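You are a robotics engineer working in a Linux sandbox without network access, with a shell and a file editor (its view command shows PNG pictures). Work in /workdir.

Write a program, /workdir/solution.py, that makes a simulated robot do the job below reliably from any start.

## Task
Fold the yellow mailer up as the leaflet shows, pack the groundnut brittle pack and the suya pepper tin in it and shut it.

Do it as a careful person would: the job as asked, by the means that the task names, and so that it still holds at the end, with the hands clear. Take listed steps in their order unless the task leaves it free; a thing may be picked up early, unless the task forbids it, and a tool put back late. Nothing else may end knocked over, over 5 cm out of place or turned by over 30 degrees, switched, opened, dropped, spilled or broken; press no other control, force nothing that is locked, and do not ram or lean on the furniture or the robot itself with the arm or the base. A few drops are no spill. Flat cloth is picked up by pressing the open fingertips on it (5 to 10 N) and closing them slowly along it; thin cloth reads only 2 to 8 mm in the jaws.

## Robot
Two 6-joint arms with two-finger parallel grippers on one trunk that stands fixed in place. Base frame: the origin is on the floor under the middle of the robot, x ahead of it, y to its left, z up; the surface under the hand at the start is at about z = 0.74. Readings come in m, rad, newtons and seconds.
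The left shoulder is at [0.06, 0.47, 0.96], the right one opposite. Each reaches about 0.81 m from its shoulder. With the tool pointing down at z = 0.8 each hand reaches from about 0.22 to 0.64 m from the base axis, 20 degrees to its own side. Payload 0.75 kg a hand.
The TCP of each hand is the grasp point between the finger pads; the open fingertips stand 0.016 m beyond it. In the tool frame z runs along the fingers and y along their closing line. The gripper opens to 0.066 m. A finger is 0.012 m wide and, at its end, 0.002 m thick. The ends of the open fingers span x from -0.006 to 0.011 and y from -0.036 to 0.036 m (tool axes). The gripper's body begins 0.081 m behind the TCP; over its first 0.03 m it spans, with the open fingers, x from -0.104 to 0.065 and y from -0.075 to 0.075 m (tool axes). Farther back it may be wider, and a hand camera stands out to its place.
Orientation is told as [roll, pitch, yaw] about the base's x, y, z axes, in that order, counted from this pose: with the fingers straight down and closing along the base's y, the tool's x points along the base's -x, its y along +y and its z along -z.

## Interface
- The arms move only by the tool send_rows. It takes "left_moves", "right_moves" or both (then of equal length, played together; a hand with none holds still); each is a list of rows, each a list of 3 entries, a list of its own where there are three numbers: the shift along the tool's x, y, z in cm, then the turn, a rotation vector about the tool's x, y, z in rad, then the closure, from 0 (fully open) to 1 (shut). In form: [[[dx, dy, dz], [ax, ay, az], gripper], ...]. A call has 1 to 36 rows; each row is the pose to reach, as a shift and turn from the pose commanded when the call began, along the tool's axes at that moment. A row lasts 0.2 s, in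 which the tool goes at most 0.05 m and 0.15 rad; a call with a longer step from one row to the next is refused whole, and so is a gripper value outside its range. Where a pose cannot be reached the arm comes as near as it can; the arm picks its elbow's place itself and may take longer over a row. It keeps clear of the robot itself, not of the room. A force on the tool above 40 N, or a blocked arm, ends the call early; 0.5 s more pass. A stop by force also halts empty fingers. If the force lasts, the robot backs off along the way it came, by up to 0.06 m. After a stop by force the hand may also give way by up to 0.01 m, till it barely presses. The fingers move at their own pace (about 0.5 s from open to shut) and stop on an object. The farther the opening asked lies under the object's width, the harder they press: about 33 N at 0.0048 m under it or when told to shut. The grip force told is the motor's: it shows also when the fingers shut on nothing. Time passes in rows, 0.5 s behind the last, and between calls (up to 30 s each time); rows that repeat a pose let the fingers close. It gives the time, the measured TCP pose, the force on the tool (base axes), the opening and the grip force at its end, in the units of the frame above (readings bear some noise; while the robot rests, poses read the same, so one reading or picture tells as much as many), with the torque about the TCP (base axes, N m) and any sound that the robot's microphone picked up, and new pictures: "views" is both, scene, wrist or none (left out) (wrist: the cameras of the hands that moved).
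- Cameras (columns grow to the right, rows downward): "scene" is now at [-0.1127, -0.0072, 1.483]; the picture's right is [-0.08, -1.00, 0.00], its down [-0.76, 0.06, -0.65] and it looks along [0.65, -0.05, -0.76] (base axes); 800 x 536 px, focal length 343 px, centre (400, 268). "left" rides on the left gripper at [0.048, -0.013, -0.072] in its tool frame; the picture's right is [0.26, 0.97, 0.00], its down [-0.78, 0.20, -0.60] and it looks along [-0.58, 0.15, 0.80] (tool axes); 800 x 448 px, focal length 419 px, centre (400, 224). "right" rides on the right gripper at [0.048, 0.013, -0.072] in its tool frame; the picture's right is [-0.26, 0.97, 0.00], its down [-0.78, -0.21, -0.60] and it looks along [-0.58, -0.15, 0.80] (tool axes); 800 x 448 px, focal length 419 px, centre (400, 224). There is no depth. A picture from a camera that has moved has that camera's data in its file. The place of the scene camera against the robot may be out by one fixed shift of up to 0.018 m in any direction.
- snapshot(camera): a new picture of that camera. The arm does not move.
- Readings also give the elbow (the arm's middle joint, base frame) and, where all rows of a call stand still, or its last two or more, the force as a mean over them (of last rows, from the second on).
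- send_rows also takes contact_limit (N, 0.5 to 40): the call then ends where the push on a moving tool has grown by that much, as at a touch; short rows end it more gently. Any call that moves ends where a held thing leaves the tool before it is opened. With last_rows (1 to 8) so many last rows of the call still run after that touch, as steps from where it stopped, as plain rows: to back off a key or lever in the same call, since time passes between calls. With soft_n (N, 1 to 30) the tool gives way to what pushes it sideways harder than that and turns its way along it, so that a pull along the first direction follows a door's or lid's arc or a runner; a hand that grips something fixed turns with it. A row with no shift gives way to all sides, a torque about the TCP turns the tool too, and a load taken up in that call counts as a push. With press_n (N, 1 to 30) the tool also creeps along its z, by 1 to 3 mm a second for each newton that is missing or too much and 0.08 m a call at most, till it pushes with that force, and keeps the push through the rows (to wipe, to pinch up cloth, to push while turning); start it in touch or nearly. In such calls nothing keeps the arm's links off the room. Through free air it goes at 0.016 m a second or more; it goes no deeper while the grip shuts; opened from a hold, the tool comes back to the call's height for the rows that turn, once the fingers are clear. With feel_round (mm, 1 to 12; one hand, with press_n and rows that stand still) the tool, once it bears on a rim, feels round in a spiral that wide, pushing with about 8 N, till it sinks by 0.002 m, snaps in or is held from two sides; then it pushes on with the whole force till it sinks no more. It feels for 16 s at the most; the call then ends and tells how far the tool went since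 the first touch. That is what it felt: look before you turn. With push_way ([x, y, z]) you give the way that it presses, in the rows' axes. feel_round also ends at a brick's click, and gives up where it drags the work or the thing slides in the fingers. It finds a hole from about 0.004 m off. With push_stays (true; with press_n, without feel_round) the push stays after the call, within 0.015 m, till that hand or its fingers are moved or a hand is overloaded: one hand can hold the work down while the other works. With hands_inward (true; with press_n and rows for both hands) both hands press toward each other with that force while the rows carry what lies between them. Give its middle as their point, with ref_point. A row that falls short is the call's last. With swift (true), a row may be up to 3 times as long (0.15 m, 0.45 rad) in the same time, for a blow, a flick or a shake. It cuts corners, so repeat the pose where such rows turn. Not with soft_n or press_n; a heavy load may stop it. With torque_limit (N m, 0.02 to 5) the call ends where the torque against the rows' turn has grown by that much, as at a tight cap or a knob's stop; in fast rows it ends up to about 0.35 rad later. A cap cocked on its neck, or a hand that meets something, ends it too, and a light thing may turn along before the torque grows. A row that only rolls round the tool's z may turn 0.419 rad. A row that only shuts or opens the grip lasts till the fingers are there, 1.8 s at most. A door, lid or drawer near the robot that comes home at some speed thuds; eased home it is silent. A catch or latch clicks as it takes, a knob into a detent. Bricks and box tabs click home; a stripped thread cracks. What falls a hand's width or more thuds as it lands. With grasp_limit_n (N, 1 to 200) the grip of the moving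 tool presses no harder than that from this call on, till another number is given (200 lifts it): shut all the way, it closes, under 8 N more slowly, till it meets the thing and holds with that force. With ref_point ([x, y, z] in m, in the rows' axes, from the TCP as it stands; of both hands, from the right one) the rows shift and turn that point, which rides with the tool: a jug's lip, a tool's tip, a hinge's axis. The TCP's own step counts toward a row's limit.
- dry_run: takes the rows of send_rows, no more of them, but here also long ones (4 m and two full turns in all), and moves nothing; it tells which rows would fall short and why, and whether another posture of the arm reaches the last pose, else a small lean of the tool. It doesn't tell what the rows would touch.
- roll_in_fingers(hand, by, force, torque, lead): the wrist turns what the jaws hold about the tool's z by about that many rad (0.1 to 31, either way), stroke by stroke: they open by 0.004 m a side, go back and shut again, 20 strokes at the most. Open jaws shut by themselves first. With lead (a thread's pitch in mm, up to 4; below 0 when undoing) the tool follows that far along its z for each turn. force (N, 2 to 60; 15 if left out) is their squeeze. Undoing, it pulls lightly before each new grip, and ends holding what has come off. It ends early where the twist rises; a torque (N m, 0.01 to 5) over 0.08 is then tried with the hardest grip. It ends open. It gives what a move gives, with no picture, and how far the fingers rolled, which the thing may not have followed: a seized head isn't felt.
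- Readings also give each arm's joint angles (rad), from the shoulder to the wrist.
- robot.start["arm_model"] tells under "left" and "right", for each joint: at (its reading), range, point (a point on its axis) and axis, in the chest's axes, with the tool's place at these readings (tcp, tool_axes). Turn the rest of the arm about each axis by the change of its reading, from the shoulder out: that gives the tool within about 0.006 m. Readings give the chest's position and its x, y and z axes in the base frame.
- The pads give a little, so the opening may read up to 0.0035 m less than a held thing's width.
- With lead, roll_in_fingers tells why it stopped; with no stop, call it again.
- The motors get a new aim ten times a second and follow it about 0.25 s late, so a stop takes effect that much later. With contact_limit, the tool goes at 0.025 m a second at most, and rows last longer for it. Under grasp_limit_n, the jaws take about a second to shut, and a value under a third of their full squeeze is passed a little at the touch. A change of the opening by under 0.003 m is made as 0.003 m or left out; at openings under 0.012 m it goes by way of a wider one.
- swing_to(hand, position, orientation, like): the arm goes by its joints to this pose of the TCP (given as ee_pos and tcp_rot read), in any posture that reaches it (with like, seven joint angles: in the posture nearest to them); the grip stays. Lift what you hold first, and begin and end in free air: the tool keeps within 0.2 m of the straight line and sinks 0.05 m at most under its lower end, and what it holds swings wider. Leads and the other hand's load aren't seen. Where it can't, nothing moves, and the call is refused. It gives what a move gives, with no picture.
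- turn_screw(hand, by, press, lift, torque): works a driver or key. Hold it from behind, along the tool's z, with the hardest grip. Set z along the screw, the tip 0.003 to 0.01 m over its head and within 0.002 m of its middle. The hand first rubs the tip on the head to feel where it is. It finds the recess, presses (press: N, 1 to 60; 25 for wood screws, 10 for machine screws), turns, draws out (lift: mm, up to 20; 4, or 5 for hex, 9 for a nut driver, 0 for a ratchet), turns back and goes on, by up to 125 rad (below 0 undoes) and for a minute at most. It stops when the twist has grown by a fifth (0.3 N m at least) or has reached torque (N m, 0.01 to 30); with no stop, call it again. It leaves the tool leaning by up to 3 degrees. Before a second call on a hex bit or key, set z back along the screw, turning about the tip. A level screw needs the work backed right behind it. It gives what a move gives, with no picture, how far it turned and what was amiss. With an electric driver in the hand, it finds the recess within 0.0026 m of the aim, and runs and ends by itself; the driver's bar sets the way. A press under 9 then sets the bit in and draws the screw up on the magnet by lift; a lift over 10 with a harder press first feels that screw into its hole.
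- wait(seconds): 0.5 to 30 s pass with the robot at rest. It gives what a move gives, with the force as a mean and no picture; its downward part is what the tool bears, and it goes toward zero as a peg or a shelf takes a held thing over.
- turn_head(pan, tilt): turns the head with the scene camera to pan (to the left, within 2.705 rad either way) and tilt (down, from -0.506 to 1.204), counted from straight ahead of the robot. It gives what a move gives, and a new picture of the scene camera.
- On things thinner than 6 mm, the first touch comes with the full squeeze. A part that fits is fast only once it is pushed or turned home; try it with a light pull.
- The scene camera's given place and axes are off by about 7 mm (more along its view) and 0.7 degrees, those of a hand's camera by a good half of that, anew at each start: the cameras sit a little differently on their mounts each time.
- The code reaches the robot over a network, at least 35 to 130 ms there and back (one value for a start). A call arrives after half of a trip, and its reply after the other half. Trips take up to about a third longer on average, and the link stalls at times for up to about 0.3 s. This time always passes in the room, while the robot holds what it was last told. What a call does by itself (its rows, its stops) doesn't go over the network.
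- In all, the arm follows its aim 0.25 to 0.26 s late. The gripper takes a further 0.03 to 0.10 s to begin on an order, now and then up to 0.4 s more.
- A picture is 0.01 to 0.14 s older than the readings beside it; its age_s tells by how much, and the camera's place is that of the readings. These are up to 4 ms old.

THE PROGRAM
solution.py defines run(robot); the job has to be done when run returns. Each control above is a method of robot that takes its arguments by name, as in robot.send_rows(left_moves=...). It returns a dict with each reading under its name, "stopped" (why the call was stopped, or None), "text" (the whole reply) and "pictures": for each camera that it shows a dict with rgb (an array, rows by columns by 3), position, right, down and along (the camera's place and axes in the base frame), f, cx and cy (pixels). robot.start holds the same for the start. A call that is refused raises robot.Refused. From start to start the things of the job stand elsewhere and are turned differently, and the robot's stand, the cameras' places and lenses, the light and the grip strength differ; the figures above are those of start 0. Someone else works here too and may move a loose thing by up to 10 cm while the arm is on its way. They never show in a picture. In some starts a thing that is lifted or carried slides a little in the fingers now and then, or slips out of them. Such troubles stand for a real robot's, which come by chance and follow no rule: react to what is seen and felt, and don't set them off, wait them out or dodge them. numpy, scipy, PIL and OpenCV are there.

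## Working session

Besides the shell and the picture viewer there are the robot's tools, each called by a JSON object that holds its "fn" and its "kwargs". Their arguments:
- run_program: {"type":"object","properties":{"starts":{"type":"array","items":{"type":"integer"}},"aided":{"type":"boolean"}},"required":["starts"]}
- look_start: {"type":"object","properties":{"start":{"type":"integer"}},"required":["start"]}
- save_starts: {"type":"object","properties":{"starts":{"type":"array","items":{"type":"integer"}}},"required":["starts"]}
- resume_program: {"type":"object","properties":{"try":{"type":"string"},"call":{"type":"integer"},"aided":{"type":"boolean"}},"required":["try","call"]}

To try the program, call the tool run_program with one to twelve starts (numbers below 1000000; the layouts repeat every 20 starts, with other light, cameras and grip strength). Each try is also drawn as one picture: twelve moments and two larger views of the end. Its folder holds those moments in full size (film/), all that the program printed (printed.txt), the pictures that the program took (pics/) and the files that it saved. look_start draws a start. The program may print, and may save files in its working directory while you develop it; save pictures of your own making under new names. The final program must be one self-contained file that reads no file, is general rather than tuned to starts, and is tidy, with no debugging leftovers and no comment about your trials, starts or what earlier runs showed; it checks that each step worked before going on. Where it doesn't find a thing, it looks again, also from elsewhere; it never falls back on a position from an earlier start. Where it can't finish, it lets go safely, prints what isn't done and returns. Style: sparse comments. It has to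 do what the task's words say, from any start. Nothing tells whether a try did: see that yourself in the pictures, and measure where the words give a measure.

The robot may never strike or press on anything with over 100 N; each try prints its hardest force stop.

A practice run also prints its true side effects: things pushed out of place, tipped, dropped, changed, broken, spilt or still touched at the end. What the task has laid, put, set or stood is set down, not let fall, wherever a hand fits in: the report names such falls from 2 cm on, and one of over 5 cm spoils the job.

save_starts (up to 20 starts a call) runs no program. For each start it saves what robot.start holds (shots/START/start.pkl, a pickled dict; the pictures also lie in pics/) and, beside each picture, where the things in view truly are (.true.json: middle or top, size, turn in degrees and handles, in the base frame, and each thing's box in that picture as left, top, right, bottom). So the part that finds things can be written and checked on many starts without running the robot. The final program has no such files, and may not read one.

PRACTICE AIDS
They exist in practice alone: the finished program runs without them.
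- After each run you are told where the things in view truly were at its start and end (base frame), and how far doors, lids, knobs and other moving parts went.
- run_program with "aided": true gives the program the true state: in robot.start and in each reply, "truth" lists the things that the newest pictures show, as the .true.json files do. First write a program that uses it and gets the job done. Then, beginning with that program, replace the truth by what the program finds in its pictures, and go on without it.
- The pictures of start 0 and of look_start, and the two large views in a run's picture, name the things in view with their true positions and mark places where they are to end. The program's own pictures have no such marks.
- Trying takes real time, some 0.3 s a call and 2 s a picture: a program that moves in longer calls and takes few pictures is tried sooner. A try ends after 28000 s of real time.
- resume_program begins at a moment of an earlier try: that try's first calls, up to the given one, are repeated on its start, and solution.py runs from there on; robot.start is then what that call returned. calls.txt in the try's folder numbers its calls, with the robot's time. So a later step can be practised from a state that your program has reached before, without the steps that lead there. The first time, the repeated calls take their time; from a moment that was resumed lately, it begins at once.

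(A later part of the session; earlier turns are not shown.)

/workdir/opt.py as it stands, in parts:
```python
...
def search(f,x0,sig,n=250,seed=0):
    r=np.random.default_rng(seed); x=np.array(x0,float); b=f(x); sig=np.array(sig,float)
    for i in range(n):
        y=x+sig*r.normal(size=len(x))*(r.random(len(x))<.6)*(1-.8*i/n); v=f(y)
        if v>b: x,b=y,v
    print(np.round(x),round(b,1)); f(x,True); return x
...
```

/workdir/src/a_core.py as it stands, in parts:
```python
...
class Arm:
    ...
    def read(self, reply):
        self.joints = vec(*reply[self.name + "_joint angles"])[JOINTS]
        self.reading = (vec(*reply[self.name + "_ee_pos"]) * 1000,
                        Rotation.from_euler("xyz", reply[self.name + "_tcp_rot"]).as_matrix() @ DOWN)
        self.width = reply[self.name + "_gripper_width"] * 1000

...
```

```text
truly, at the start (base frame, m): yellow mailer middle [0.324, -0.113, 0.741], turned -106.0 degrees; groundnut brittle pack middle [0.439, -0.325, 0.749], turned 133.0 degrees; yellow mailer inside top [0.328, -0.114, 0.743], turned -106.0 degrees; suya pepper tin middle [0.427, 0.196, 0.749], turned -99.0 degrees; yellow mailer left outer wall middle [0.361, 0.012, 0.741], turned to -0.0 degrees (shut 90.0, open 0.0); yellow mailer left wall top middle [0.371, 0.047, 0.741], turned to 0.0 degrees (shut 90.0, open 0.0); yellow mailer left inner wall middle [0.381, 0.081, 0.741], turned to 0.0 degrees (shut 90.0, open 0.0); yellow mailer left front ear middle [0.271, 0.028, 0.741], turned to -0.0 degrees (shut 90.0, open 0.0); yellow mailer left back ear middle [0.445, -0.022, 0.741], turned to 0.0 degrees (shut 90.0, open 0.0); yellow mailer front wall middle [0.236, -0.088, 0.741], turned to 0.0 degrees (shut 90.0, open 0.0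); yellow mailer back wall middle [0.412, -0.139, 0.741], turned to -0.0 degrees (shut 90.0, open 0.0); yellow mailer right back ear middle [0.376, -0.255, 0.741], turned to 0.0 degrees (shut 90.0, open 0.0); yellow mailer left lid wing middle [0.53, -0.058, 0.741], turned to 0.0 degrees (shut 90.0, open 0.0); yellow mailer right lid wing middle [0.467, -0.271, 0.741], turned to 0.0 degrees (shut 90.0, open 0.0); yellow mailer right wall top middle [0.277, -0.273, 0.741], turned to 0.0 degrees (shut 90.0, open 0.0); yellow mailer right inner wall middle [0.267, -0.307, 0.741], turned to 0.0 degrees (shut 90.0, open 0.0)
truly, at the end (base frame, m): yellow mailer left wall top middle [0.371, 0.083, 0.807], turned to 82.7 degrees (shut 90.0, open 0.0); yellow mailer right wall top middle [0.371, -0.108, 0.807], turned to 80.9 degrees (shut 90.0, open 0.0); yellow mailer left outer wall middle [0.371, 0.086, 0.774], turned to 89.6 degrees (shut 90.0, open 0.0); yellow mailer left lid wing middle [0.372, 0.075, 0.78], turned to 89.1 degrees (shut 90.0, open 0.0); yellow mailer right outer wall middle [0.371, -0.111, 0.774], turned to 89.6 degrees (shut 90.0, open 0.0); yellow mailer left inner wall middle [0.371, 0.079, 0.775], turned to 96.7 degrees (shut 90.0, open 0.0); yellow mailer right lid wing middle [0.372, -0.1, 0.78], turned to 89.1 degrees (shut 90.0, open 0.0); yellow mailer right inner wall middle [0.371, -0.104, 0.776], turned to 98.4 degrees (shut 90.0, open 0.0); yellow mailer lid middle [0.371, -0.013, 0.804], turned to 91.2 degrees (shut 90.0, open 0.0); yellow mailer front wall middle [0.312, -0.013, 0.774], turned to 89.3 degrees (shut 90.0, open 0.0); yellow mailer tuck flap middle [0.315, -0.013, 0.773], turned to 88.4 degrees (shut 90.0, open 0.0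); yellow mailer back wall middle [0.43, -0.012, 0.774], turned to 91.1 degrees (shut 90.0, open 0.0); leaflet middle [0.73, 0.142, 0.873], turned -71.0 degrees
truly, parts that move: yellow mailer left outer wall turns from 90 (shut) to 0 (open) degrees: -0 at the start, -0 to 90.4 on the way, 89.6 at the end; yellow mailer left wall top turns from 90 (shut) to 0 (open) degrees: 0 at the start, -0.1 to 98.3 on the way, 82.7 at the end; yellow mailer left inner wall turns from 90 (shut) to 0 (open) degrees: 0 at the start, 0 to 106.7 on the way, 96.7 at the end; yellow mailer left front ear turns from 90 (shut) to 0 (open) degrees: -0 at the start, -32.6 to 169.8 on the way, 89.5 at the end; yellow mailer left back ear turns from 90 (shut) to 0 (open) degrees: 0 at the start, 0 to 172 on the way, 89.5 at the end; yellow mailer front wall turns from 90 (shut) to 0 (open) degrees: 0 at the start, 0 to 149.4 on the way, 89.3 at the end; yellow mailer back wall turns from 90 (shut) to 0 (open) degrees: -0 at the start, -0.1 to 92.3 on the way, 91.1 at the end; yellow mailer right back ear turns from 90 (shut) to 0 (open) degrees: 0 at the start, 0 to 167.1 on the way, 89.5 at the end
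The mailer is folded, packed and shut.

start 132: the program ran to its end; ended at 691 s after 230 calls; force stops 0; side effects: none; picture: runs/077_start132/film.png
truly, at the start (base frame, m): yellow mailer middle [0.306, 0.016, 0.741], turned -81.0 degrees; groundnut brittle pack middle [0.485, -0.273, 0.749], turned -5.0 degrees; yellow mailer inside top [0.309, 0.016, 0.743], turned -81.0 degrees; suya pepper tin middle [0.513, 0.244, 0.749], turned 33.0 degrees; yellow mailer left outer wall middle [0.284, 0.145, 0.741], turned to -0.0 degrees (shut 90.0, open 0.0); yellow mailer left back ear middle [0.375, 0.15, 0.741], turned to 0.0 degrees (shut 90.0, open 0.0); yellow mailer left wall top middle [0.278, 0.18, 0.741], turned to 0.0 degrees (shut 90.0, open 0.0); yellow mailer back wall middle [0.396, 0.031, 0.741], turned to -0.0 degrees (shut 90.0, open 0.0); yellow mailer left inner wall middle [0.273, 0.215, 0.741], turned to 0.0 degrees (shut 90.0, open 0.0); yellow mailer left front ear middle [0.197, 0.121, 0.741], turned to -0.0 degrees (shut 90.0, open 0.0); yellow mailer left lid wing middle [0.467, 0.155, 0.741], turned to 0.0 degrees (shut 90.0, open 0.0); yellow mailer front wall middle [0.216, 0.001, 0.741], turned to 0.0 degrees (shut 90.0, open 0.0); yellow mailer lid middle [0.485, 0.045, 0.741], turned to -0.0 degrees (shut 90.0, open 0.0); yellow mailer right outer wall middle [0.327, -0.114, 0.741], turned to -0.0 degrees (shut 90.0, open 0.0); yellow mailer right wall top middle [0.333, -0.149, 0.741], turned to 0.0 degrees (shut 90.0, open 0.0); yellow mailer right inner wall middle [0.339, -0.184, 0.741], turned to 0.0 degrees (shut 90.0, open 0.0)
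truly, at the end (base frame, m): yellow mailer left wall top middle [0.371, 0.087, 0.807], turned to 83.3 degrees (shut 90.0, open 0.0); yellow mailer right wall top middle [0.368, -0.104, 0.807], turned to 80.3 degrees (shut 90.0, open 0.0); yellow mailer left outer wall middle [0.371, 0.09, 0.774], turned to 89.6 degrees (shut 90.0, open 0.0); yellow mailer right outer wall middle [0.368, -0.107, 0.774], turned to 89.7 degrees (shut 90.0, open 0.0); yellow mailer left lid wing middle [0.372, 0.079, 0.78], turned to 89.1 degrees (shut 90.0, open 0.0); yellow mailer right lid wing middle [0.369, -0.096, 0.78], turned to 89.1 degrees (shut 90.0, open 0.0); yellow mailer left inner wall middle [0.371, 0.083, 0.775], turned to 96.0 degrees (shut 90.0, open 0.0); yellow mailer right inner wall middle [0.368, -0.1, 0.776], turned to 99.0 degrees (shut 90.0, open 0.0); yellow mailer lid middle [0.37, -0.008, 0.804], turned to 91.2 degrees (shut 90.0, open 0.0); yellow mailer front wall middle [0.31, -0.007, 0.774], turned to 89.3 degrees (shut 90.0, open 0.0); yellow mailer tuck flap middle [0.313, -0.007, 0.773], turned to 88.4 degrees (shut 90.0, open 0.0); yellow mailer back wall middle [0.428, -0.009, 0.774], turned to 91.1 degrees (shut 90.0, open 0.0)
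truly, parts that move: yellow mailer left outer wall turns from 90 (shut) to 0 (open) degrees: -0 at the start, -0 to 90.4 on the way, 89.6 at the end; yellow mailer left back ear turns from 90 (shut) to 0 (open) degrees: 0 at the start, 0 to 166.8 on the way, 89.5 at the end; yellow mailer left wall top turns from 90 (shut) to 0 (open) degrees: 0 at the start, 0 to 98.2 on the way, 83.3 at the end; yellow mailer back wall turns from 90 (shut) to 0 (open) degrees: -0 at the start, -0 to 92.3 on the way, 91.1 at the end; yellow mailer left inner wall turns from 90 (shut) to 0 (open) degrees: 0 at the start, 0 to 106.5 on the way, 96 at the end; yellow mailer left front ear turns from 90 (shut) to 0 (open) degrees: -0 at the start, -19.5 to 169 on the way, 89.5 at the end; yellow mailer left lid wing turns from 90 (shut) to 0 (open) degrees: 0 at the start, -4.5 to 92.1 on the way, 89.1 at the end; yellow mailer front wall turns from 90 (shut) to 0 (open) degrees: 0 at the start, 0 to 144.9 on the way, 89.3 at the end
The mailer is folded, packed and shut.

start 136: the program ran to its end; ended at 681 s after 235 calls; force stops 0; side effects: none; picture: runs/077_start136/film.png
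truly, at the start (base frame, m): yellow mailer middle [0.309, 0.01, 0.741], turned -66.0 degrees; groundnut brittle pack middle [0.477, -0.31, 0.749], turned 0.0 degrees; yellow mailer inside top [0.312, 0.012, 0.743], turned -66.0 degrees; suya pepper tin middle [0.512, 0.336, 0.749], turned 81.0 degrees; yellow mailer right inner wall middle [0.391, -0.174, 0.741], turned to 0.0 degrees (shut 90.0, open 0.0); yellow mailer right wall top middle [0.377, -0.142, 0.741], turned to 0.0 degrees (shut 90.0, open 0.0); yellow mailer right outer wall middle [0.362, -0.11, 0.741], turned to -0.0 degrees (shut 90.0, open 0.0); yellow mailer right front ear middle [0.276, -0.138, 0.741], turned to -0.0 degrees (shut 90.0, open 0.0); yellow mailer right back ear middle [0.441, -0.064, 0.741], turned to 0.0 degrees (shut 90.0, open 0.0); yellow mailer right lid wing middle [0.52, -0.017, 0.741], turned to 0.0 degrees (shut 90.0, open 0.0); yellow mailer front wall middle [0.225, -0.028, 0.741], turned to 0.0 degrees (shut 90.0, open 0.0); yellow mailer back wall middle [0.392, 0.047, 0.741], turned to -0.0 degrees (shut 90.0, open 0.0); yellow mailer left outer wall middle [0.255, 0.129, 0.741], turned to -0.0 degrees (shut 90.0, open 0.0); yellow mailer left wall top middle [0.24, 0.162, 0.741], turned to 0.0 degrees (shut 90.0, open 0.0); yellow mailer left inner wall middle [0.226, 0.194, 0.741], turned to 0.0 degrees (shut 90.0, open 0.0); yellow mailer left back ear middle [0.341, 0.157, 0.741], turned to 0.0 degrees (shut 90.0, open 0.0)
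truly, at the end (base frame, m): yellow mailer right wall top middle [0.366, -0.1, 0.807], turned to 80.6 degrees (shut 90.0, open 0.0); yellow mailer left wall top middle [0.377, 0.09, 0.807], turned to 82.8 degrees (shut 90.0, open 0.0); yellow mailer right outer wall middle [0.366, -0.103, 0.774], turned to 89.6 degrees (shut 90.0, open 0.0); yellow mailer left outer wall middle [0.377, 0.094, 0.774], turned to 89.6 degrees (shut 90.0, open 0.0); yellow mailer right lid wing middle [0.368, -0.092, 0.78], turned to 89.1 degrees (shut 90.0, open 0.0); yellow mailer right inner wall middle [0.366, -0.096, 0.776], turned to 98.6 degrees (shut 90.0, open 0.0); yellow mailer left lid wing middle [0.377, 0.083, 0.78], turned to 89.1 degrees (shut 90.0, open 0.0); yellow mailer left inner wall middle [0.377, 0.087, 0.775], turned to 96.5 degrees (shut 90.0, open 0.0); yellow mailer lid middle [0.372, -0.005, 0.804], turned to 91.5 degrees (shut 90.0, open 0.0); yellow mailer front wall middle [0.312, -0.001, 0.774], turned to 89.4 degrees (shut 90.0, open 0.0); yellow mailer tuck flap middle [0.315, -0.001, 0.773], turned to 88.1 degrees (shut 90.0, open 0.0); yellow mailer back wall middle [0.43, -0.008, 0.774], turned to 90.8 degrees (shut 90.0, open 0.0); leaflet middle [0.736, 0.336, 0.873], turned -92.0 degrees
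truly, parts that move: yellow mailer right inner wall turns from 90 (shut) to 0 (open) degrees: 0 at the start, 0 to 106.5 on the way, 98.6 at the end; yellow mailer right wall top turns from 90 (shut) to 0 (open) degrees: 0 at the start, -0.1 to 98.6 on the way, 80.6 at the end; yellow mailer right outer wall turns from 90 (shut) to 0 (open) degrees: -0 at the start, -0.1 to 90.4 on the way, 89.6 at the end; yellow mailer right front ear turns from 90 (shut) to 0 (open) degrees: -0 at the start, -34.1 to 169.2 on the way, 89.5 at the end; yellow mailer right back ear turns from 90 (shut) to 0 (open) degrees: 0 at the start, 0 to 165.6 on the way, 89.5 at the end; yellow mailer right lid wing turns from 90 (shut) to 0 (open) degrees: 0 at the start, -0.5 to 91.7 on the way, 89.1 at the end; yellow mailer front wall turns from 90 (shut) to 0 (open) degrees: 0 at the start, 0 to 149.8 on the way, 89.4 at the end; yellow mailer back wall turns from 90 (shut) to 0 (open) degrees: -0 at the start, -0 to 92.3 on the way, 90.8 at the end
The mailer is folded, packed and shut.

start 137: the program ran to its end; ended at 761 s after 256 calls; force stops 0; side effects: none; picture: runs/077_start137/film.png
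truly, at the start (base frame, m): yellow mailer middle [0.357, -0.089, 0.741], turned -101.0 degrees; groundnut brittle pack middle [0.55, -0.298, 0.749], turned -146.0 degrees; yellow mailer inside top [0.361, -0.09, 0.743], turned -101.0 degrees; suya pepper tin middle [0.383, 0.213, 0.749], turned -62.0 degrees; yellow mailer left outer wall middle [0.383, 0.039, 0.741], turned to -0.0 degrees (shut 90.0, open 0.0); yellow mailer left wall top middle [0.39, 0.075, 0.741], turned to 0.0 degrees (shut 90.0, open 0.0); yellow mailer left front ear middle [0.292, 0.047, 0.741], turned to -0.0 degrees (shut 90.0, open 0.0); yellow mailer left inner wall middle [0.397, 0.109, 0.741], turned to 0.0 degrees (shut 90.0, open 0.0); yellow mailer left back ear middle [0.469, 0.012, 0.741], turned to 0.0 degrees (shut 90.0, open 0.0); yellow mailer right outer wall middle [0.332, -0.218, 0.741], turned to -0.0 degrees (shut 90.0, open 0.0); yellow mailer right front ear middle [0.245, -0.191, 0.741], turned to -0.0 degrees (shut 90.0, open 0.0); yellow mailer front wall middle [0.268, -0.071, 0.741], turned to 0.0 degrees (shut 90.0, open 0.0); yellow mailer right wall top middle [0.325, -0.253, 0.741], turned to 0.0 degrees (shut 90.0, open 0.0); yellow mailer right inner wall middle [0.318, -0.287, 0.741], turned to 0.0 degrees (shut 90.0, open 0.0); yellow mailer right back ear middle [0.422, -0.226, 0.741], turned to 0.0 degrees (shut 90.0, open 0.0); yellow mailer back wall middle [0.447, -0.107, 0.741], turned to -0.0 degrees (shut 90.0, open 0.0)
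truly, at the end (base frame, m): yellow mailer left wall top middle [0.357, 0.096, 0.807], turned to 80.6 degrees (shut 90.0, open 0.0); yellow mailer right wall top middle [0.37, -0.094, 0.807], turned to 81.9 degrees (shut 90.0, open 0.0); yellow mailer left outer wall middle [0.357, 0.099, 0.774], turned to 89.6 degrees (shut 90.0, open 0.0); yellow mailer right outer wall middle [0.37, -0.097, 0.774], turned to 89.6 degrees (shut 90.0, open 0.0); yellow mailer left lid wing middle [0.359, 0.088, 0.78], turned to 89.1 degrees (shut 90.0, open 0.0); yellow mailer left inner wall middle [0.358, 0.092, 0.776], turned to 98.7 degrees (shut 90.0, open 0.0); yellow mailer right lid wing middle [0.371, -0.086, 0.78], turned to 89.1 degrees (shut 90.0, open 0.0); yellow mailer right inner wall middle [0.37, -0.09, 0.775], turned to 97.4 degrees (shut 90.0, open 0.0); yellow mailer lid middle [0.364, 0.001, 0.804], turned to 91.5 degrees (shut 90.0, open 0.0); yellow mailer front wall middle [0.304, -0.003, 0.774], turned to 89.4 degrees (shut 90.0, open 0.0); yellow mailer tuck flap middle [0.308, -0.003, 0.773], turned to 88.1 degrees (shut 90.0, open 0.0); yellow mailer back wall middle [0.422, 0.005, 0.774], turned to 90.8 degrees (shut 90.0, open 0.0)
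truly, parts that move: yellow mailer left outer wall turns from 90 (shut) to 0 (open) degrees: -0 at the start, -0 to 90.4 on the way, 89.6 at the end; yellow mailer left wall top turns from 90 (shut) to 0 (open) degrees: 0 at the start, -0.1 to 98.4 on the way, 80.6 at the end; yellow mailer left front ear turns from 90 (shut) to 0 (open) degrees: -0 at the start, -43 to 169.7 on the way, 89.5 at the end; yellow mailer left inner wall turns from 90 (shut) to 0 (open) degrees: 0 at the start, 0 to 107.4 on the way, 98.7 at the end; yellow mailer left back ear turns from 90 (shut) to 0 (open) degrees: 0 at the start, 0 to 171.1 on the way, 89.5 at the end; yellow mailer right outer wall turns from 90 (shut) to 0 (open) degrees: -0 at the start, -0 to 90.4 on the way, 89.6 at the end; yellow mailer right front ear turns from 90 (shut) to 0 (open) degrees: -0 at the start, -43 to 169.6 on the way, 89.5 at the end; yellow mailer front wall turns from 90 (shut) to 0 (open) degrees: 0 at the start, 0 to 152 on the way, 89.4 at the end
The mailer is folded, packed and shut.
```

```bash
cd /workdir && cp solution.py runs/077_start120/solution_dbg.py && python3 sm.py 077
```

```text
077_start120 |1@12 T T |2@36 S S |3@47 pry pry spat over |4@77 ears S ears |5@114 back scoop roll seat |6@169 scoop roll seat |7@194 T T |8@216 wings tuck carry in in |9@248
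077_start121 |1@12 T T |2@36 S |3@42 pry pry spat over |4@72 ears ears |5@104 back scoop roll seat |6@159 scoop roll seat |7@184 T T |8@206 wings tuck in in |9@234
077_start122 |1@12 T T |2@36 S |3@42 pry spat over |4@68 ears ears |5@100 back scoop roll seat |6@155 scoop roll seat |7@180 T T |8@202 wings tuck in in |9@230
077_start123 |1@12 T T |2@36 S |3@42 pry spat over |4@68 ears ears |5@100 S back scoop roll seat |6@164 scoop roll seat |7@189 T T |8@211 wings tuck in in |9@239
077_start125 |1@12 T T |2@36 S S |3@47 pry pry spat over |4@77 ears S ears [!stopped in row 5 (right hand):] |5@119 back scoop roll seat |6@174 scoop roll seat |7@199 T T |8@221 wings tuck in in |9@249
077_start126 |1@12 T T |2@36 S S |3@47 pry spat over |4@73 ears ears |5@105 back scoop roll seat |6@160 shift scoop roll seat |7@192 T T |8@214 wings tuck in in |9@242
077_start127 |1@12 T T |2@36 S |3@42 pry pry pry pry [!the ear does not come up] pry spat over |4@94 ears S ears |5@131 back scoop roll seat |6@186 scoop roll seat |7@211 T T |8@233 wings tuck in in |9@261
077_start128 |1@12 T |2@27 S S |3@38 pry pry spat over over |4@77 S ears [!stopped in row 8 (left hand):] ears ears |5@125 back scoop roll seat |6@180 scoop roll seat |7@209 T T |8@231 wings <q0.06 d0.4,1.2> tuck in in |9@259
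077_start130 |1@12 T T |2@36 S |3@42 pry spat over |4@68 ears S ears |5@105 back scoop roll seat |6@160 scoop roll seat |7@185 T T |8@207 wings tuck in in |9@235
077_start132 |1@12 T T |2@36 S |3@42 pry spat over |4@68 ears ears |5@100 back scoop roll seat |6@155 scoop roll seat |7@180 T T |8@202 wings tuck in in |9@230
077_start136 |1@12 T T |2@36 S |3@42 pry spat over |4@68 ears S ears |5@105 back scoop roll seat |6@160 scoop roll seat |7@185 T T |8@207 wings tuck in in |9@235
077_start137 |1@12 T T |2@36 S |3@42 pry spat over over |4@77 ears S ears ears |5@126 back scoop roll seat |6@181 scoop roll seat |7@206 T T |8@228 wings tuck in in |9@256
```

```bash
cd /workdir && ./lg 077_start125 200 | grep -B9 -A9 "^STOPPED" | head -30; echo; ./lg 077_start128 200 | awk '/crease_front_wall:8/,/checkpoint 5 /' | head -42
```

```text
104 crease_front_ear:8 |L p(-61 -37 25) e(1 -1 -0) F(-5 -3 3) w53   # lfe=150 
105 crease_front_ear:10 |L p(-62 -52 25) e(-0 1 0) F(-4 -4 4) w10   # lfe=170 
106 crease_front_ear:12 |L p(-149 -22 109) e(1 0 -1) F(4 3 -4) w53   # lfe=92 
107 catch_edge:5 |L p(-158 87 9) e(-2 1 1) F(2 2 3) w65   # F=88 
108 catch_edge:6 |L p(-149 86 0) e(-0 -0 0) F(-10 -7 5) w65   
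109 crease_back_ear:6 |L p(-104 95 54) e(-1 9 14) F(1 6 7) w65   # M(360 -6 741)y-92 t0 lbe=74 
110 crease_back_ear:9 |L p(-60 85 9) e(1 -1 -2) F(-5 -6 3) w65   # lbe=169 
111 crease_back_ear:11 |L p(-128 86 139) e(1 -0 0) F(1 1 -4) w65   # M(360 -6 742)y-92 t0 lbe=89 
112 crease_ears:7 |R p(33 -59 4) e(-2 0 -1) F(-1 0 -1) w7 STOP stopped in row 5 (right hand): the force on the tool passed its limit at 40 N (the readings are from after the stop); the commanded pose 
STOPPED stopped in row 5 (right hand): the force on the tool passed its limit at 40 N (the readings are from after the stop); the commanded pose is now the measured one
  look1 r0 q0.94 o0.97 (356 1 -91) d(0.9 1.2 0.4) lfe=91/92 lbe=88/89 F=85/87
== checkpoint 5 call 119 t 311.4 clicks 0
120 pin:4 |R p(78 -25 138) e(-0 1 1) F(4 -2 0) w0   
  look2 r0 q0.82 o0.97 (355 1 -91) d(1.3 -0.4 0.5) 
121 pin:6 |R p(39 23 12) e(1 -1 -0) F(5 -3 3) w0   
122 pin:7 |R p(38 24 2) e(-0 0 -2) F(5 -3 23) w0   # M(360 -2 741)y-91 t0 lbe=88 
123 raise_back_wall:11 |L p(-120 81 123) e(-0 -1 0) F(-6 -6 -0) w27   
124 raise_back_wall:12 |L p(-95 88 34) e(-0 -4 -3) F(-8 -7 2) w27   
125 pinch_card:1 |L p(-95 89 34) e(0 -3 -4) F(-7 -7 1) w2   # lbe=90 

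63 crease_front_wall:8 |R p(24 -130 22) e(0 -0 -1) F(-2 1 2) w0   
64 crease_front_wall:11 |R p(15 -21 34) e(-9 -7 6) F(3 -6 12) w0 |L p(17 74 3) e(2 0 -1) F(-3 -3 16) w0   # M(361 1 741)y-89 t0 F=142 lfe=-10 rfe=-10 rt=1 
66 crease_front_wall:16 |R p(24 -96 98) e(0 0 -0) F(-0 -0 -5) w0   # M(361 1 742)y-89 t0 F=78 lfe=-9 rfe=-2 
67 unpin:2 |L p(-62 89 109) e(-1 0 -0) F(7 7 -2) w0   # M(361 1 741)y-89 t0 
  look1 r0 q0.96 o0.92 (363 -0 -89) d(-0.7 1.2 -0.1) F=77/78 rfe=-1/-2 lfe=-5/-9
69 pin:4 |L p(-23 64 114) e(2 -0 2) F(-5 -5 0) w0   
  look2 r0 q0.95 o0.92 (363 -0 -89) d(-0.5 1.4 -0.1) 
70 pin:6 |L p(14 74 13) e(-1 -0 1) F(-6 -6 2) w0   
71 pin:7 |L p(16 75 4) e(1 1 -0) F(-3 -2 17) w0   # M(362 0 742)y-89 t0 
72 crease_front_wall:8 |R p(22 -97 60) e(-2 -0 -0) F(-1 2 3) w0   
73 crease_front_wall:11 |R p(25 -14 32) e(1 -0 5) F(12 -11 19) w0 |L p(15 75 4) e(0 1 -1) F(-3 -2 17) w0   # M(364 1 741)y-90 t0 F=147 lfe=-21 rfe=-20 
75 crease_front_wall:16 |R p(24 -95 100) e(0 1 1) F(-2 2 -3) w0   # M(364 1 742)y-90 t0 F=91 lfe=-22 rfe=-21 
76 unpin:2 |L p(-61 90 107) e(-0 1 -2) F(5 8 -4) w0   # M(364 1 741)y-90 t0 
  look1 r0 q0.96 o0.95 (367 0 -89) d(-0.9 2.3 0.3) F=88/91 rfe=-20/-21 lfe=-20/-22
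== checkpoint 4 call 77 t 227.3 clicks 0
78 slide:15 |L p(-183 -3 11) e(2 -3 -1) F(0 1 2) w0 |R p(186 -1 15) e(1 -1 2) F(-1 2 2) w0   
  look1 r0 q0.94 o0.95 (367 0 -89) d(-1.0 2.2 0.3) 
79 slide:18 |L p(-184 -2 3) e(1 -2 -2) F(-0 -2 13) w0 |R p(186 -0 5) e(1 -1 0) F(0 1 12) w0   # M(365 1 742)y-90 t0 rt=0 
80 slide:23 |L p(-186 -14 2) e(-1 -3 -2) F(3 6 2) w0 |R p(187 -19 4) e(2 -2 -1) F(-2 7 4) w0   # M(352 2 742)y-90 t0 
81 slide:25 |L p(-185 -2 34) e(-0 -1 -1) F(1 2 -5) w0 |R p(188 -6 31) e(3 -3 -3) F(-0 -0 -4) w0   
  look1 r0 q0.97 o0.96 (354 1 -90) d(-0.7 1.9 -0.7) 
83 clamp_front_wall:5 |L p(-58 -63 132) e(1 0 2) F(-4 -2 1) w38   
  look2 r0 q0.96 o0.96 (354 0 -90) d(0.1 1.2 -0.4) 
84 clamp_front_wall:7 |L p(-40 -61 59) e(0 -0 0) F(-5 -3 1) w38   
85 clamp_front_wall:8 |L p(-35 -58 10) e(0 1 -0) F(-5 -3 3) w10   
86 clamp_front_wall:9 |L p(-35 -60 2) e(-0 -0 -2) F(-2 -1 0) w3 STOP stopped in row 8 (left hand): the force on the tool passed its limit at 40 N (the readings are from after the stop); the commanded 
STOPPED stopped in row 8 (left hand): the force on the tool passed its limit at 40 N (the readings are from after the stop); the commanded pose is now the measured one
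90 withdraw:5 |L p(-36 -60 2) e(-1 0 -0) F(-1 -1 -1) w26   # M(353 1 742)y-91 t0 
  look1 r0 q0.96 o0.95 (356 0 -90) d(-1.2 2.1 0.1) rfe=-21/-21 rbe=-1/0 F=88/88
94 clamp_front_wall:5 |L p(-58 -62 132) e(1 1 1) F(-5 -3 0) w38   
  look2 r0 q0.96 o0.95 (355 -1 -90) d(-0.3 1.1 0.3) 
95 clamp_front_wall:7 |L p(-39 -61 59) e(2 0 0) F(-5 -3 2) w38   
96 clamp_front_wall:8 |L p(-35 -60 11) e(-0 -0 1) F(-5 -3 2) w10   
97 clamp_front_wall:9 |L p(-36 -60 2) e(-1 -0 -3) F(-5 -2 21) w2   
98 crease_front_ear:6 |R p(126 -97 27) e(0 -2 2) F(4 -3 3) w17   
99 crease_front_ear:8 |R p(62 -37 26) e(-0 -1 1) F(5 -3 2) w53   # rfe=149 
100 crease_front_ear:10 |R p(62 -52 27) e(0 1 2) F(5 -4 2) w10   # rfe=169 
101 crease_front_ear:12 |R p(149 -25 109) e(-1 -3 -1) F(-5 4 -4) w52   # rfe=91 
102 catch_edge:5 |R p(157 86 9) e(2 -0 1) F(-1 1 3) w65   
103 catch_edge:6 |R p(149 87 1) e(1 1 1) F(9 -4 9) w66   
104 crease_back_ear:6 |R p(101 92 55) e(-2 6 16) F(-2 6 9) w65   # M(355 3 741)y-89 t0 rbe=79 
105 crease_back_ear:9 |R p(58 87 11) e(-2 1 0) F(3 -3 4) w65   # M(355 3 742)y-89 t0 rbe=167 
```

```bash
cd /workdir && ./lg 077_start127 170 | awk '/checkpoint 3 /,/raise_front_wall/' | head -50
```

```text
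== checkpoint 3 call 42 t 93.6 clicks 0
43 pin:4 |L p(-19 -35 138) e(1 0 1) F(-5 -4 1) w0   
  look2 r0 q0.95 o0.97 (353 -1 -87) d(-0.9 0.2 0.1) 
44 pin:6 |L p(10 -36 12) e(-0 -1 -0) F(-5 -3 3) w0   
45 pin:7 |L p(11 -34 3) e(1 1 -1) F(-8 -6 25) w0   # M(351 -2 741)y-88 t0 
46 catch_edge:5 |R p(157 -86 8) e(1 -0 0) F(-2 2 2) w66   
47 catch_edge:6 |R p(157 -87 -0) e(8 -1 -0) F(17 -7 16) w66   
48 pry_front_ear:5 |R p(132 -90 33) e(-5 -4 -2) F(1 -1 -5) w66   
49 pry_front_ear:6 |R p(159 -86 35) e(0 0 0) F(-5 5 -4) w66   
  look2 r0 q0.95 o0.97 (353 -1 -87) d(-0.8 0.1 0.0) rfe=2/0
50 catch_edge:5 |R p(156 -86 9) e(0 -0 1) F(3 -3 2) w66   
51 catch_edge:6 |R p(154 -85 0) e(6 1 0) F(14 -4 13) w66   
52 pry_front_ear:5 |R p(130 -90 34) e(-7 -4 -1) F(-0 0 -5) w66   
53 pry_front_ear:6 |R p(159 -87 35) e(-0 -1 0) F(-6 4 -4) w66   
  look2 r0 q0.95 o0.97 (353 -1 -87) d(-0.8 0.1 -0.1) rfe=2/0
54 catch_edge:5 |R p(156 -86 8) e(1 0 0) F(5 -3 2) w66   
55 catch_edge:6 |R p(155 -84 0) e(6 2 0) F(15 -3 14) w66   
56 pry_front_ear:5 |R p(132 -89 34) e(-5 -3 -1) F(0 -1 -6) w66   
57 pry_front_ear:6 |R p(159 -87 35) e(0 -1 0) F(-6 4 -4) w66   
  look2 r0 q0.95 o0.97 (353 -1 -87) d(-0.8 0.0 -0.2) rfe=2/0
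58 catch_edge:5 |R p(156 -86 8) e(1 0 0) F(4 -3 2) w66   
59 catch_edge:6 |R p(157 -86 -0) e(8 0 -0) F(17 -6 18) w66   
60 pry_front_ear:5 |R p(133 -90 35) e(-4 -4 -0) F(1 -1 -4) w66   # rfe=2 
61 pry_front_ear:6 |R p(159 -86 35) e(-0 0 0) F(-6 3 -4) w66   
  look2 r0 q0.95 o0.97 (353 -1 -87) d(-0.8 0.2 -0.2) rfe=3/2
STOPPED the ear does not come up
65 withdraw:5 |L p(16 -39 8) e(6 -4 3) F(-4 -3 6) w26   # M(359 -6 741)y-88 t0 
66 withdraw:9 |L p(-15 -23 151) e(0 -0 1) F(1 0 -4) w26   # M(359 -5 742)y-88 t0 
  look1 r0 q0.97 o0.97 (361 -4 -87) d(-0.7 0.1 -0.1) F=1/0 rfe=3/2
69 pin:4 |L p(-19 -36 137) e(1 -1 0) F(-6 -4 1) w0   
  look2 r0 q0.96 o0.98 (361 -4 -87) d(-0.6 -0.0 -0.1) 
70 pin:6 |L p(11 -35 12) e(1 0 0) F(-5 -4 3) w0   
71 pin:7 |L p(12 -34 3) e(2 1 -1) F(-4 -2 24) w0   # M(359 -5 741)y-88 t0 
72 catch_edge:5 |R p(157 -87 8) e(1 -1 -0) F(-1 1 3) w66   
73 catch_edge:6 |R p(156 -87 -0) e(7 -1 -0) F(16 -6 18) w66   
74 pry_front_ear:5 |R p(138 -86 33) e(1 -0 -2) F(5 -0 -4) w66   # rfe=38 
75 pry_front_ear:6 |R p(158 -86 35) e(-1 0 0) F(-6 4 -4) w66   # rfe=14 
  look2 r0 q0.96 o0.97 (362 -5 -87) d(-0.1 0.3 -0.2) rfe=14/14
76 raise_front_wall:13 |R p(161 -89 5) e(1 1 -1) F(3 -4 3) w66   
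```

```bash
cd /workdir && cat > ce.py <<'E'
import glob,re,sys
for R in sorted(sum((glob.glob('runs/%s*'%p) for p in sys.argv[1:]),[])):
    L=open(R+'/log.txt').read().split('\n'); o=[]
    for i,l in enumerate(L):
        m=re.match(r'\d+ catch_edge:(\d+) \|(.) p\((\S+) (\S+) (\S+)\) e\((\S+) (\S+) (\S+)\) F\((\S+) (\S+) (\S+)\)',l)
        if m and 'catch_edge' not in L[i+1]:
            s=1 if m.group(2)=='R' else -1
            a=re.search(r'[lr][fb]e=(\d+)',L[i+1]); a=int(a.group(1)) if a else 0
            o.append('%s%s e%d z%s F%d,%s%s'%(m.group(2),'f' if m.group(4)[0]=='-' else 'b',s*int(m.group(6)),m.group(5),s*int(m.group(9)),m.group(11),' ok' if a>25 else ' NO%d'%a))
    print(R[5:],' | '.join(o))
E
python3 ce.py 076 077; ./lg 077_start137 170 | awk '/checkpoint 4 /,/checkpoint 5 /' | tail -32 | head -24
```

```text
076_start104 Rf e2 z-0 F12,9 ok | Rb e5 z1 F13,14 ok | Lb e-3 z-1 F8,5 ok
076_start109 Rf e2 z0 F10,7 ok | Rb e2 z1 F6,3 ok | Lb e-1 z-2 F9,3 ok
076_start111 Rf e4 z1 F13,13 ok | Rb e0 z0 F8,5 ok | Lb e1 z-1 F7,4 ok
076_start113 Rf e0 z-1 F9,7 ok | Rb e1 z-1 F10,4 ok | Lb e1 z-1 F6,8 ok
076_start114 Lf e4 z0 F13,17 ok | Rb e2 z-1 F9,7 ok | Lb e0 z1 F10,6 NO10 | Lb e-2 z-0 F6,7 ok
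076_start115 Rf e0 z-0 F8,6 ok | Rb e0 z-2 F9,8 ok | Lb e4 z0 F12,8 ok
077_start120 Rf e4 z-0 F13,16 ok | Rf e-4 z1 F7,3 ok | Rb e0 z-0 F10,6 ok | Lb e1 z-2 F11,2 ok
077_start121 Rf e4 z0 F14,19 NO1 | Rf e-1 z0 F9,5 ok | Rb e0 z-1 F10,5 ok | Lb e0 z-0 F7,6 ok
077_start122 Rf e0 z0 F9,7 ok | Rb e0 z-1 F10,7 ok | Lb e1 z0 F10,5 ok
077_start123 Lf e1 z-1 F11,8 ok | Rb e1 z-2 F8,4 ok | Lb e1 z-1 F8,7 ok
077_start125 Lf e-1 z1 F9,5 ok | Lf e-5 z0 F6,3 ok | Rb e0 z-2 F11,6 ok | Lb e0 z0 F10,5 ok
077_start126 Lf e3 z0 F11,13 ok | Rb e0 z-0 F8,9 ok | Lb e-1 z-1 F10,4 ok
077_start127 Rf e8 z-0 F17,16 NO0 | Rf e6 z0 F14,13 NO0 | Rf e6 z0 F15,14 NO0 | Rf e8 z-0 F17,18 NO2 | Rf e7 z-0 F16,18 ok | Rb e3 z0 F10,11 ok | Lb e0 z-1 F11,5 ok
077_start128 Rf e3 z1 F12,13 NO7 | Rf e-1 z0 F10,3 ok | Rb e1 z1 F9,9 ok | Lb e0 z-1 F10,4 ok
077_start130 Lf e0 z0 F11,6 ok | Rb e1 z-2 F9,4 ok | Lb e0 z-0 F7,6 ok
077_start132 Rf e1 z-0 F8,7 ok | Rb e0 z0 F7,6 ok | Lb e0 z-1 F10,5 ok
077_start136 Rf e-1 z-1 F7,2 ok | Rb e1 z-1 F8,6 ok | Lb e0 z-2 F11,6 ok
077_start137 Rf e0 z-1 F8,8 ok | Rb e0 z-1 F10,5 NO6 | Rb e-2 z-1 F9,4 ok | Lb e1 z0 F7,6 ok
  look1 r0 q0.96 o0.97 (355 -0 -90) d(0.8 0.7 -0.0) 
99 clamp_front_wall:5 |L p(-59 -63 131) e(0 -1 1) F(-5 -3 2) w38   
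  look2 r0 q0.95 o0.97 (354 -1 -90) d(1.3 0.1 0.1) 
100 clamp_front_wall:7 |L p(-41 -61 60) e(-1 -0 1) F(-6 -2 2) w38   
101 clamp_front_wall:8 |L p(-33 -59 11) e(2 0 1) F(-4 -2 2) w10   
102 clamp_front_wall:9 |L p(-34 -58 4) e(1 1 -0) F(-4 -1 20) w2   # M(355 -4 742)y-90 t0 
103 catch_edge:5 |R p(156 86 8) e(1 0 0) F(-1 2 3) w66   
104 catch_edge:6 |R p(146 83 -1) e(-2 -3 -1) F(9 -5 4) w66   
105 crease_back_ear:6 |R p(103 85 40) e(-0 -1 0) F(-6 8 -4) w66   # rbe=78 
106 crease_back_ear:9 |R p(59 85 9) e(-1 -1 -1) F(5 -6 3) w66   # rbe=168 
107 crease_back_ear:11 |R p(128 85 140) e(-1 -1 1) F(0 0 -4) w66   # rbe=88 
108 crease_ears:7 |L p(-34 -59 3) e(1 0 -1) F(-5 -2 2) w27   # M(356 -4 742)y-90 t0 
109 crease_ears:8 |L p(-79 -63 127) e(0 1 0) F(6 4 -3) w27   
  look1 r0 q0.96 o0.97 (356 -1 -90) d(0.1 0.3 0.2) rfe=91/91 rbe=88/88 F=89/88
111 clamp_front_wall:5 |R p(59 -64 130) e(0 -1 -1) F(5 -4 0) w37   
  look2 r0 q0.96 o0.97 (355 -0 -90) d(-0.5 -0.5 0.1) 
112 clamp_front_wall:7 |R p(41 -61 59) e(1 -1 -0) F(5 -3 2) w37   
113 clamp_front_wall:8 |R p(35 -60 9) e(-0 -0 -1) F(6 -3 4) w9   
114 clamp_front_wall:9 |R p(36 -60 3) e(1 -1 -2) F(6 -4 22) w2   
115 crease_front_ear:6 |L p(-126 -95 26) e(-0 -0 1) F(-3 -1 4) w17   # lfe=-20 
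116 crease_front_ear:8 |L p(-62 -37 25) e(0 -1 -0) F(-5 -2 2) w53   # lfe=150 
117 crease_front_ear:10 |L p(-61 -52 25) e(1 1 -0) F(-3 -3 3) w10   # M(355 -3 742)y-90 t0 lfe=170 
118 crease_front_ear:12 |L p(-150 -22 110) e(-0 -0 -0) F(4 4 -4) w52   # lfe=91 
119 catch_edge:5 |L p(-156 84 8) e(-0 -2 0) F(1 1 3) w66   
```

```bash
cd /workdir && ./lg 077_start128 220 | awk '/checkpoint 8 /,/checkpoint in/' | grep -A1 -B1 look; cat src/b2_fit.py
```

```text
232 fold_wings:17 |L p(-128 94 177) e(1 1 -2) F(-6 -9 -1) w36 |R p(131 94 180) e(1 0 2) F(7 -11 -2) w37   
  look1 r0 q0.84 o0.97 (365 5 -89) d(-0.1 2.9 -0.1) 
233 fold_wings:19 |L p(-121 82 137) e(-0 1 -2) F(2 1 3) w36 |R p(122 81 140) e(1 -1 1) F(-8 14 -2) w37   
--
239 fold_wings:27 |L p(-135 -32 140) e(0 -0 -1) F(6 0 -4) w17 |R p(136 -33 141) e(1 -1 -0) F(-7 2 -5) w17   
  look3 ..r130 q0.06 o0.00 (372 4 -88) d(0.4 1.2 0.2) lid=36/38 tuck=-0/-1 lw=91/88 rw=92/88
241 fold_tuck:8 |R p(109 -27 190) e(-0 2 -0) F(2 -4 4) w38 |L p(-35 104 120) e(0 -0 2) F(-5 -9 3) w0   
  look3 ..r130 q0.85 o0.75 (371 4 -88) d(0.1 0.2 0.1) 
242 fold_tuck:10 |R p(94 -27 191) e(-0 2 1) F(3 -4 3) w38 |L p(18 73 80) e(3 0 1) F(-8 -8 3) w0   
--
247 fold_tuck:17 |R p(174 -46 164) e(0 -1 -1) F(-2 3 -6) w27 |L p(-174 94 151) e(1 2 2) F(3 9 -4) w0   # M(372 3 741)y-88 t0 
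  look3 r0 q0.92 o0.91 (374 2 -88) d(-1.3 1.9 -0.7) lid=35/37 tuck=40/42 lw=92/87 rw=92/87
== checkpoint in call 248 t 714.4 clicks 4


# ---------------------------------------------------------------- the mailer as it is being folded

NAMES = list(PANELS)
FLAT = np.full((880, 1000), -1, np.int8)
for _k, _name in enumerate(NAMES):
    cv2.fillPoly(FLAT, [np.int32((np.array(PANELS[_name][3]) + [250, 130]) * 32 - 8)], _k, shift=4)
RIMS = [edge_samples(np.array(PANELS[name][3], float), 4.0) for name in NAMES]


def family(name):
    """A panel and all that hang on it."""
    return [name] + [n for child in NAMES if PANELS[child][0] == name for n in family(child)]


def placed(place, angles):
    return {name: (place.R @ R, place.origin + place.R @ t) for name, (R, t) in fold(angles).items()}


def cast(view, frames, pixels, behind=None):
    """For each pixel, the number of the panel that it shows (-1: none, -2: a cut edge) and its distance."""
    rays = np.c_[(pixels - view.centre) / view.f, np.ones(len(pixels))] @ view.R
    shown, depth = (a.copy() for a in behind) if behind else (np.full(len(pixels), -1), np.full(len(pixels), np.inf))
    for name, (R, t) in frames.items():
        k, eye, way = NAMES.index(name), R.T @ (view.t - t), R.T @ rays.T
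        near = CARD * (eye[2] > CARD / 2)
        for z, label in ((near, k), (CARD - near, -2)):
            s = (z - eye[2]) / (way[2] + 1e-9)
            hit = FLAT[np.clip((eye[1] + 130 + s * way[1]) * 2, 0, 879).astype(int),
                       np.clip((eye[0] + 250 + s * way[0]) * 2, 0, 999).astype(int)] == k
            hit &= (s > 0) & (s < depth)
            shown[hit], depth[hit] = label, s[hit]
    return shown, depth


def mismatch(view, pixels, shown):
    """How badly these pixels agree with the panels that they should show."""
    card, shade = (image[pixels[:, 1], pixels[:, 0]] for image in (view.card, view.shade))
    yellow, other = np.maximum(card, 0), np.maximum(-card, 0)
    mean = np.bincount(shown + 2, yellow * shade) / (np.bincount(shown + 2, yellow) + 1e-6)
    uneven = np.minimum(np.abs(shade - mean[shown + 2]) / 0.4, 1)
    return np.where(shown == -1, yellow, 0.6 * yellow * uneven + other * np.where(shown == -2, 0.3, 1)).sum()


def pixels_round(view, points, count):
    """About so many evenly spread pixels that cover these points."""
    corners = view.project(points[view.depth(points) > 20]).reshape(-1, 2)
    size = np.array(view.card.shape[::-1])
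    low, high = np.clip(corners.min(0, initial=1e4) - 4, 0, size), np.clip(corners.max(0, initial=-1e4) + 4, 0, size)
    step = max(1.0, np.sqrt(np.prod(np.maximum(high - low, 0)) / count))
    return np.stack(np.meshgrid(*(np.arange(a, b, step).astype(int) for a, b in zip(low, high))), -1).reshape(-1, 2)


def corners_of(frames, names):
    return np.vstack([np.c_[PANELS[n][3], np.zeros(len(PANELS[n][3]))] @ frames[n][0].T + frames[n][1] for n in names])


def overlap(view, place, angles):
    """How well the mailer's outline and the yellow in and round it cover each other, from 0 to 1."""
    frames = placed(place, angles)
    corners = corners_of(frames, NAMES)
    pixels = pixels_round(view, np.vstack([corners + 14 * way for way in (X, -X, Y, -Y)]), 12000)
    card, yellow, arms = (image[pixels[:, 1], pixels[:, 0]] for image in (view.card, view.yellow, view.arms))
    shown = cast(view, frames, pixels)[0]
    right, bare = (shown != -1) & (card > 0), (shown > 0) & (card < 0) & (arms == 0)
    stray = (shown == -1) & (card > 0) & (yellow > 0.4 * view.level)
    return right.sum() / ((right | bare | stray).sum() + 50)


def search_angle(views, place, angles, name, low, high):
    """The angle of one crease, between these bounds, that agrees best with the pictures."""
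    tried = np.linspace(low, high, 2 + int((high - low) / 3))
    moving = family(name)
    frames = [placed(place, {**angles, name: a}) for a in tried]
    costs = np.zeros(len(tried))
    for view in views:
        pixels = pixels_round(view, np.vstack([corners_of(f, moving) for f in frames]), 9000)
        if len(pixels):
            behind = cast(view, {n: f for n, f in frames[0].items() if n not in moving}, pixels)
            costs += [mismatch(view, pixels, cast(view, {n: f[n] for n in moving}, pixels, behind)[0]) for f in frames]
    return tried[np.argmin(costs + 0.02 * np.abs(tried - angles[name]))]


def search_place(view, place, angles, reach):
    """The place, within this reach, at which the mailer's outline covers the yellow best."""
    pixels = pixels_round(view, corners_of(placed(place, angles), NAMES), np.inf)
    low, high = pixels.min(0) - 30, pixels.max(0) + 30
    pixels = np.stack(np.meshgrid(*(np.arange(a, b) for a, b in zip(low, high))), -1)
    card = cv2.copyMakeBorder(view.card, *[200] * 4, cv2.BORDER_CONSTANT)
    best = (-np.inf, place)
    for yaw in np.arange(-3, 4) * reach / 12:
        frames = placed(Place(*(place.values + [0, 0, yaw])), angles)
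        shape = (cast(view, frames, pixels.reshape(-1, 2))[0] != -1).reshape(pixels.shape[:2]).astype(np.float32)
        r = int(reach / 2.4)
        area = card[low[1] + 200 - r:high[1] + 200 + r, low[0] + 200 - r:high[0] + 200 + r]
        _, score, _, at = cv2.minMaxLoc(cv2.matchTemplate(area, shape, cv2.TM_CCORR))
        if score > best[0]:
            middle = view.on_plane(view.project(place.origin) + at - r, TABLE)[0]
            best = score, Place(*middle[:2], place.values[2] + yaw)
    return best[1]


def edge_equations(view, place, angles, reach):
    """For the panels' edges in sight: how each moves with the place and the angles, and how far off it is seen."""
    frames = placed(place, angles)
    points, along, outward, owner = [], [], [], []
    for k, (R, t) in enumerate(frames[name] for name in NAMES):
        flat, way = RIMS[k]
        points.append(np.c_[flat, np.full(len(flat), CARD * ((view.t - t) @ R[:, 2] > CARD / 2))] @ R.T + t)
        along.append(way @ R[:, :2].T)
        outward.append(np.cross(along[-1], R[:, 2]))
        owner.append(np.full(len(flat), k))
    points, along, outward, owner = map(np.concatenate, (points, along, outward, owner))
    pixels, normals = view.across(points, along, outward)
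    own, beyond = (cast(view, frames, pixels + s * normals)[0] for s in (-1.2, 0.5))
    facing = np.array([frames[name][0][:, 2] for name in NAMES])
    flush = (beyond >= 0) & (np.abs((facing[beyond] * facing[owner]).sum(1)) > 0.9)
    seen = (own == owner) & ~flush & view.inside(pixels) & (view.depth(points) > 30)
    points, along, owner, pixels, normals, beyond = (a[seen] for a in (points, along, owner, pixels, normals, beyond))
    (offset, drop), (offset2, rise) = (find_drops(s * view.yellow, pixels, normals, reach, 0.3 * view.level, view.arms) for s in (1, -1))
    rising = (beyond >= 0) & (rise > drop)
    offset, drop = np.where(rising, offset2, offset), np.where(rising, rise, drop)
    weight = np.clip(drop / view.level / 0.25 - 0.3, 0, 1) * np.where(beyond == -1, 1, 0.3)
    weight *= np.linalg.norm(view.project(points + 4 * along) - pixels, axis=1).clip(0, 2) / 2
    motions = [X + 0 * points, Y + 0 * points, np.cross(np.radians(Z), points - place.origin)]
    for name in NAMES[1:]:
        (R, t), (_, point, out, _) = frames[name], PANELS[name]
        moved = np.isin(owner, [NAMES.index(n) for n in family(name)])[:, None]
        motions.append(moved * np.cross(R @ np.radians(np.cross(vec(*out, 0), Z)), points - t - R @ vec(*point, CARD / 2)))
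    return np.array([((view.project(points + m) - pixels) * normals).sum(1) for m in motions]).T, offset, weight


def fit_mailer(views, place, angles, spread):
    """Refines the place and the angles. Gives them, and the share of the edges that then fit in each view."""
    x = first = np.r_[place.values, [angles[name] for name in NAMES[1:]]]
    stiffness = 1 / np.r_[10, 10, 3, [spread.get(name, 2) for name in NAMES[1:]]] ** 2
    for reach in (4, 3, 2, 2):
        found = []
        for view in views:
            J, offset, weight = edge_equations(view, place, angles, reach * view.zoom)
            found.append((J / view.zoom, offset / view.zoom, weight))
        J, offset, weight = map(np.concatenate, zip(*found))
        d = np.zeros(len(x))
        for _ in range(3):
            w = 0.5 * weight / (1 + ((offset - J @ d) / (reach / 3)) ** 2) ** 2
            d = np.linalg.solve(J.T @ (J * w[:, None]) + np.diag(stiffness), J.T @ (w * offset) + stiffness * (first - x))
        x = x + d
        place, angles = Place(*x[:3]), dict(zip(NAMES[1:], x[3:]))
    return place, angles, [(weight * (np.abs(offset - J @ d) < 0.8)).sum() / (weight.sum() + 5) for J, offset, weight in found]


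def find_mailer(views, place, guesses, unsure):
    """The mailer's place and angles, sought near this place first and then farther off; None if nothing fits the pictures."""
    best = (-np.inf, None)
    for reach, angles in product((0, 35, 130), guesses):
        found, angles = place, dict(angles)
        for attempt in range(1 + bool(unsure) + bool(reach)):
            if reach and attempt < 2:
                found = search_place(views[0], found, angles, 35 if attempt else reach)
            for name, bounds in unsure.items():
                angles[name] = search_angle(views, found, angles, name, *bounds)
            found, fitted, edges = fit_mailer(views, found, angles, dict.fromkeys(unsure, 8))
            angles.update({name: fitted[name] for name in unsure})
        areas = [overlap(view, found, angles) for view in views]
        score = np.mean(edges) + 3 * np.mean(areas)
        LOG.fit = getattr(LOG, 'fit', '') + 'r%d q%.2f o%.2f ' % (reach, edges[0], areas[0])  #DBG
        if areas[0] > 0.74 and edges[0] + areas[0] > 1.25 and score > best[0] + 0.04:
            best = score, (found, angles)
            if edges[0] + areas[0] > 1.68 and areas[0] > 0.85:
                break
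    return best[1]
```

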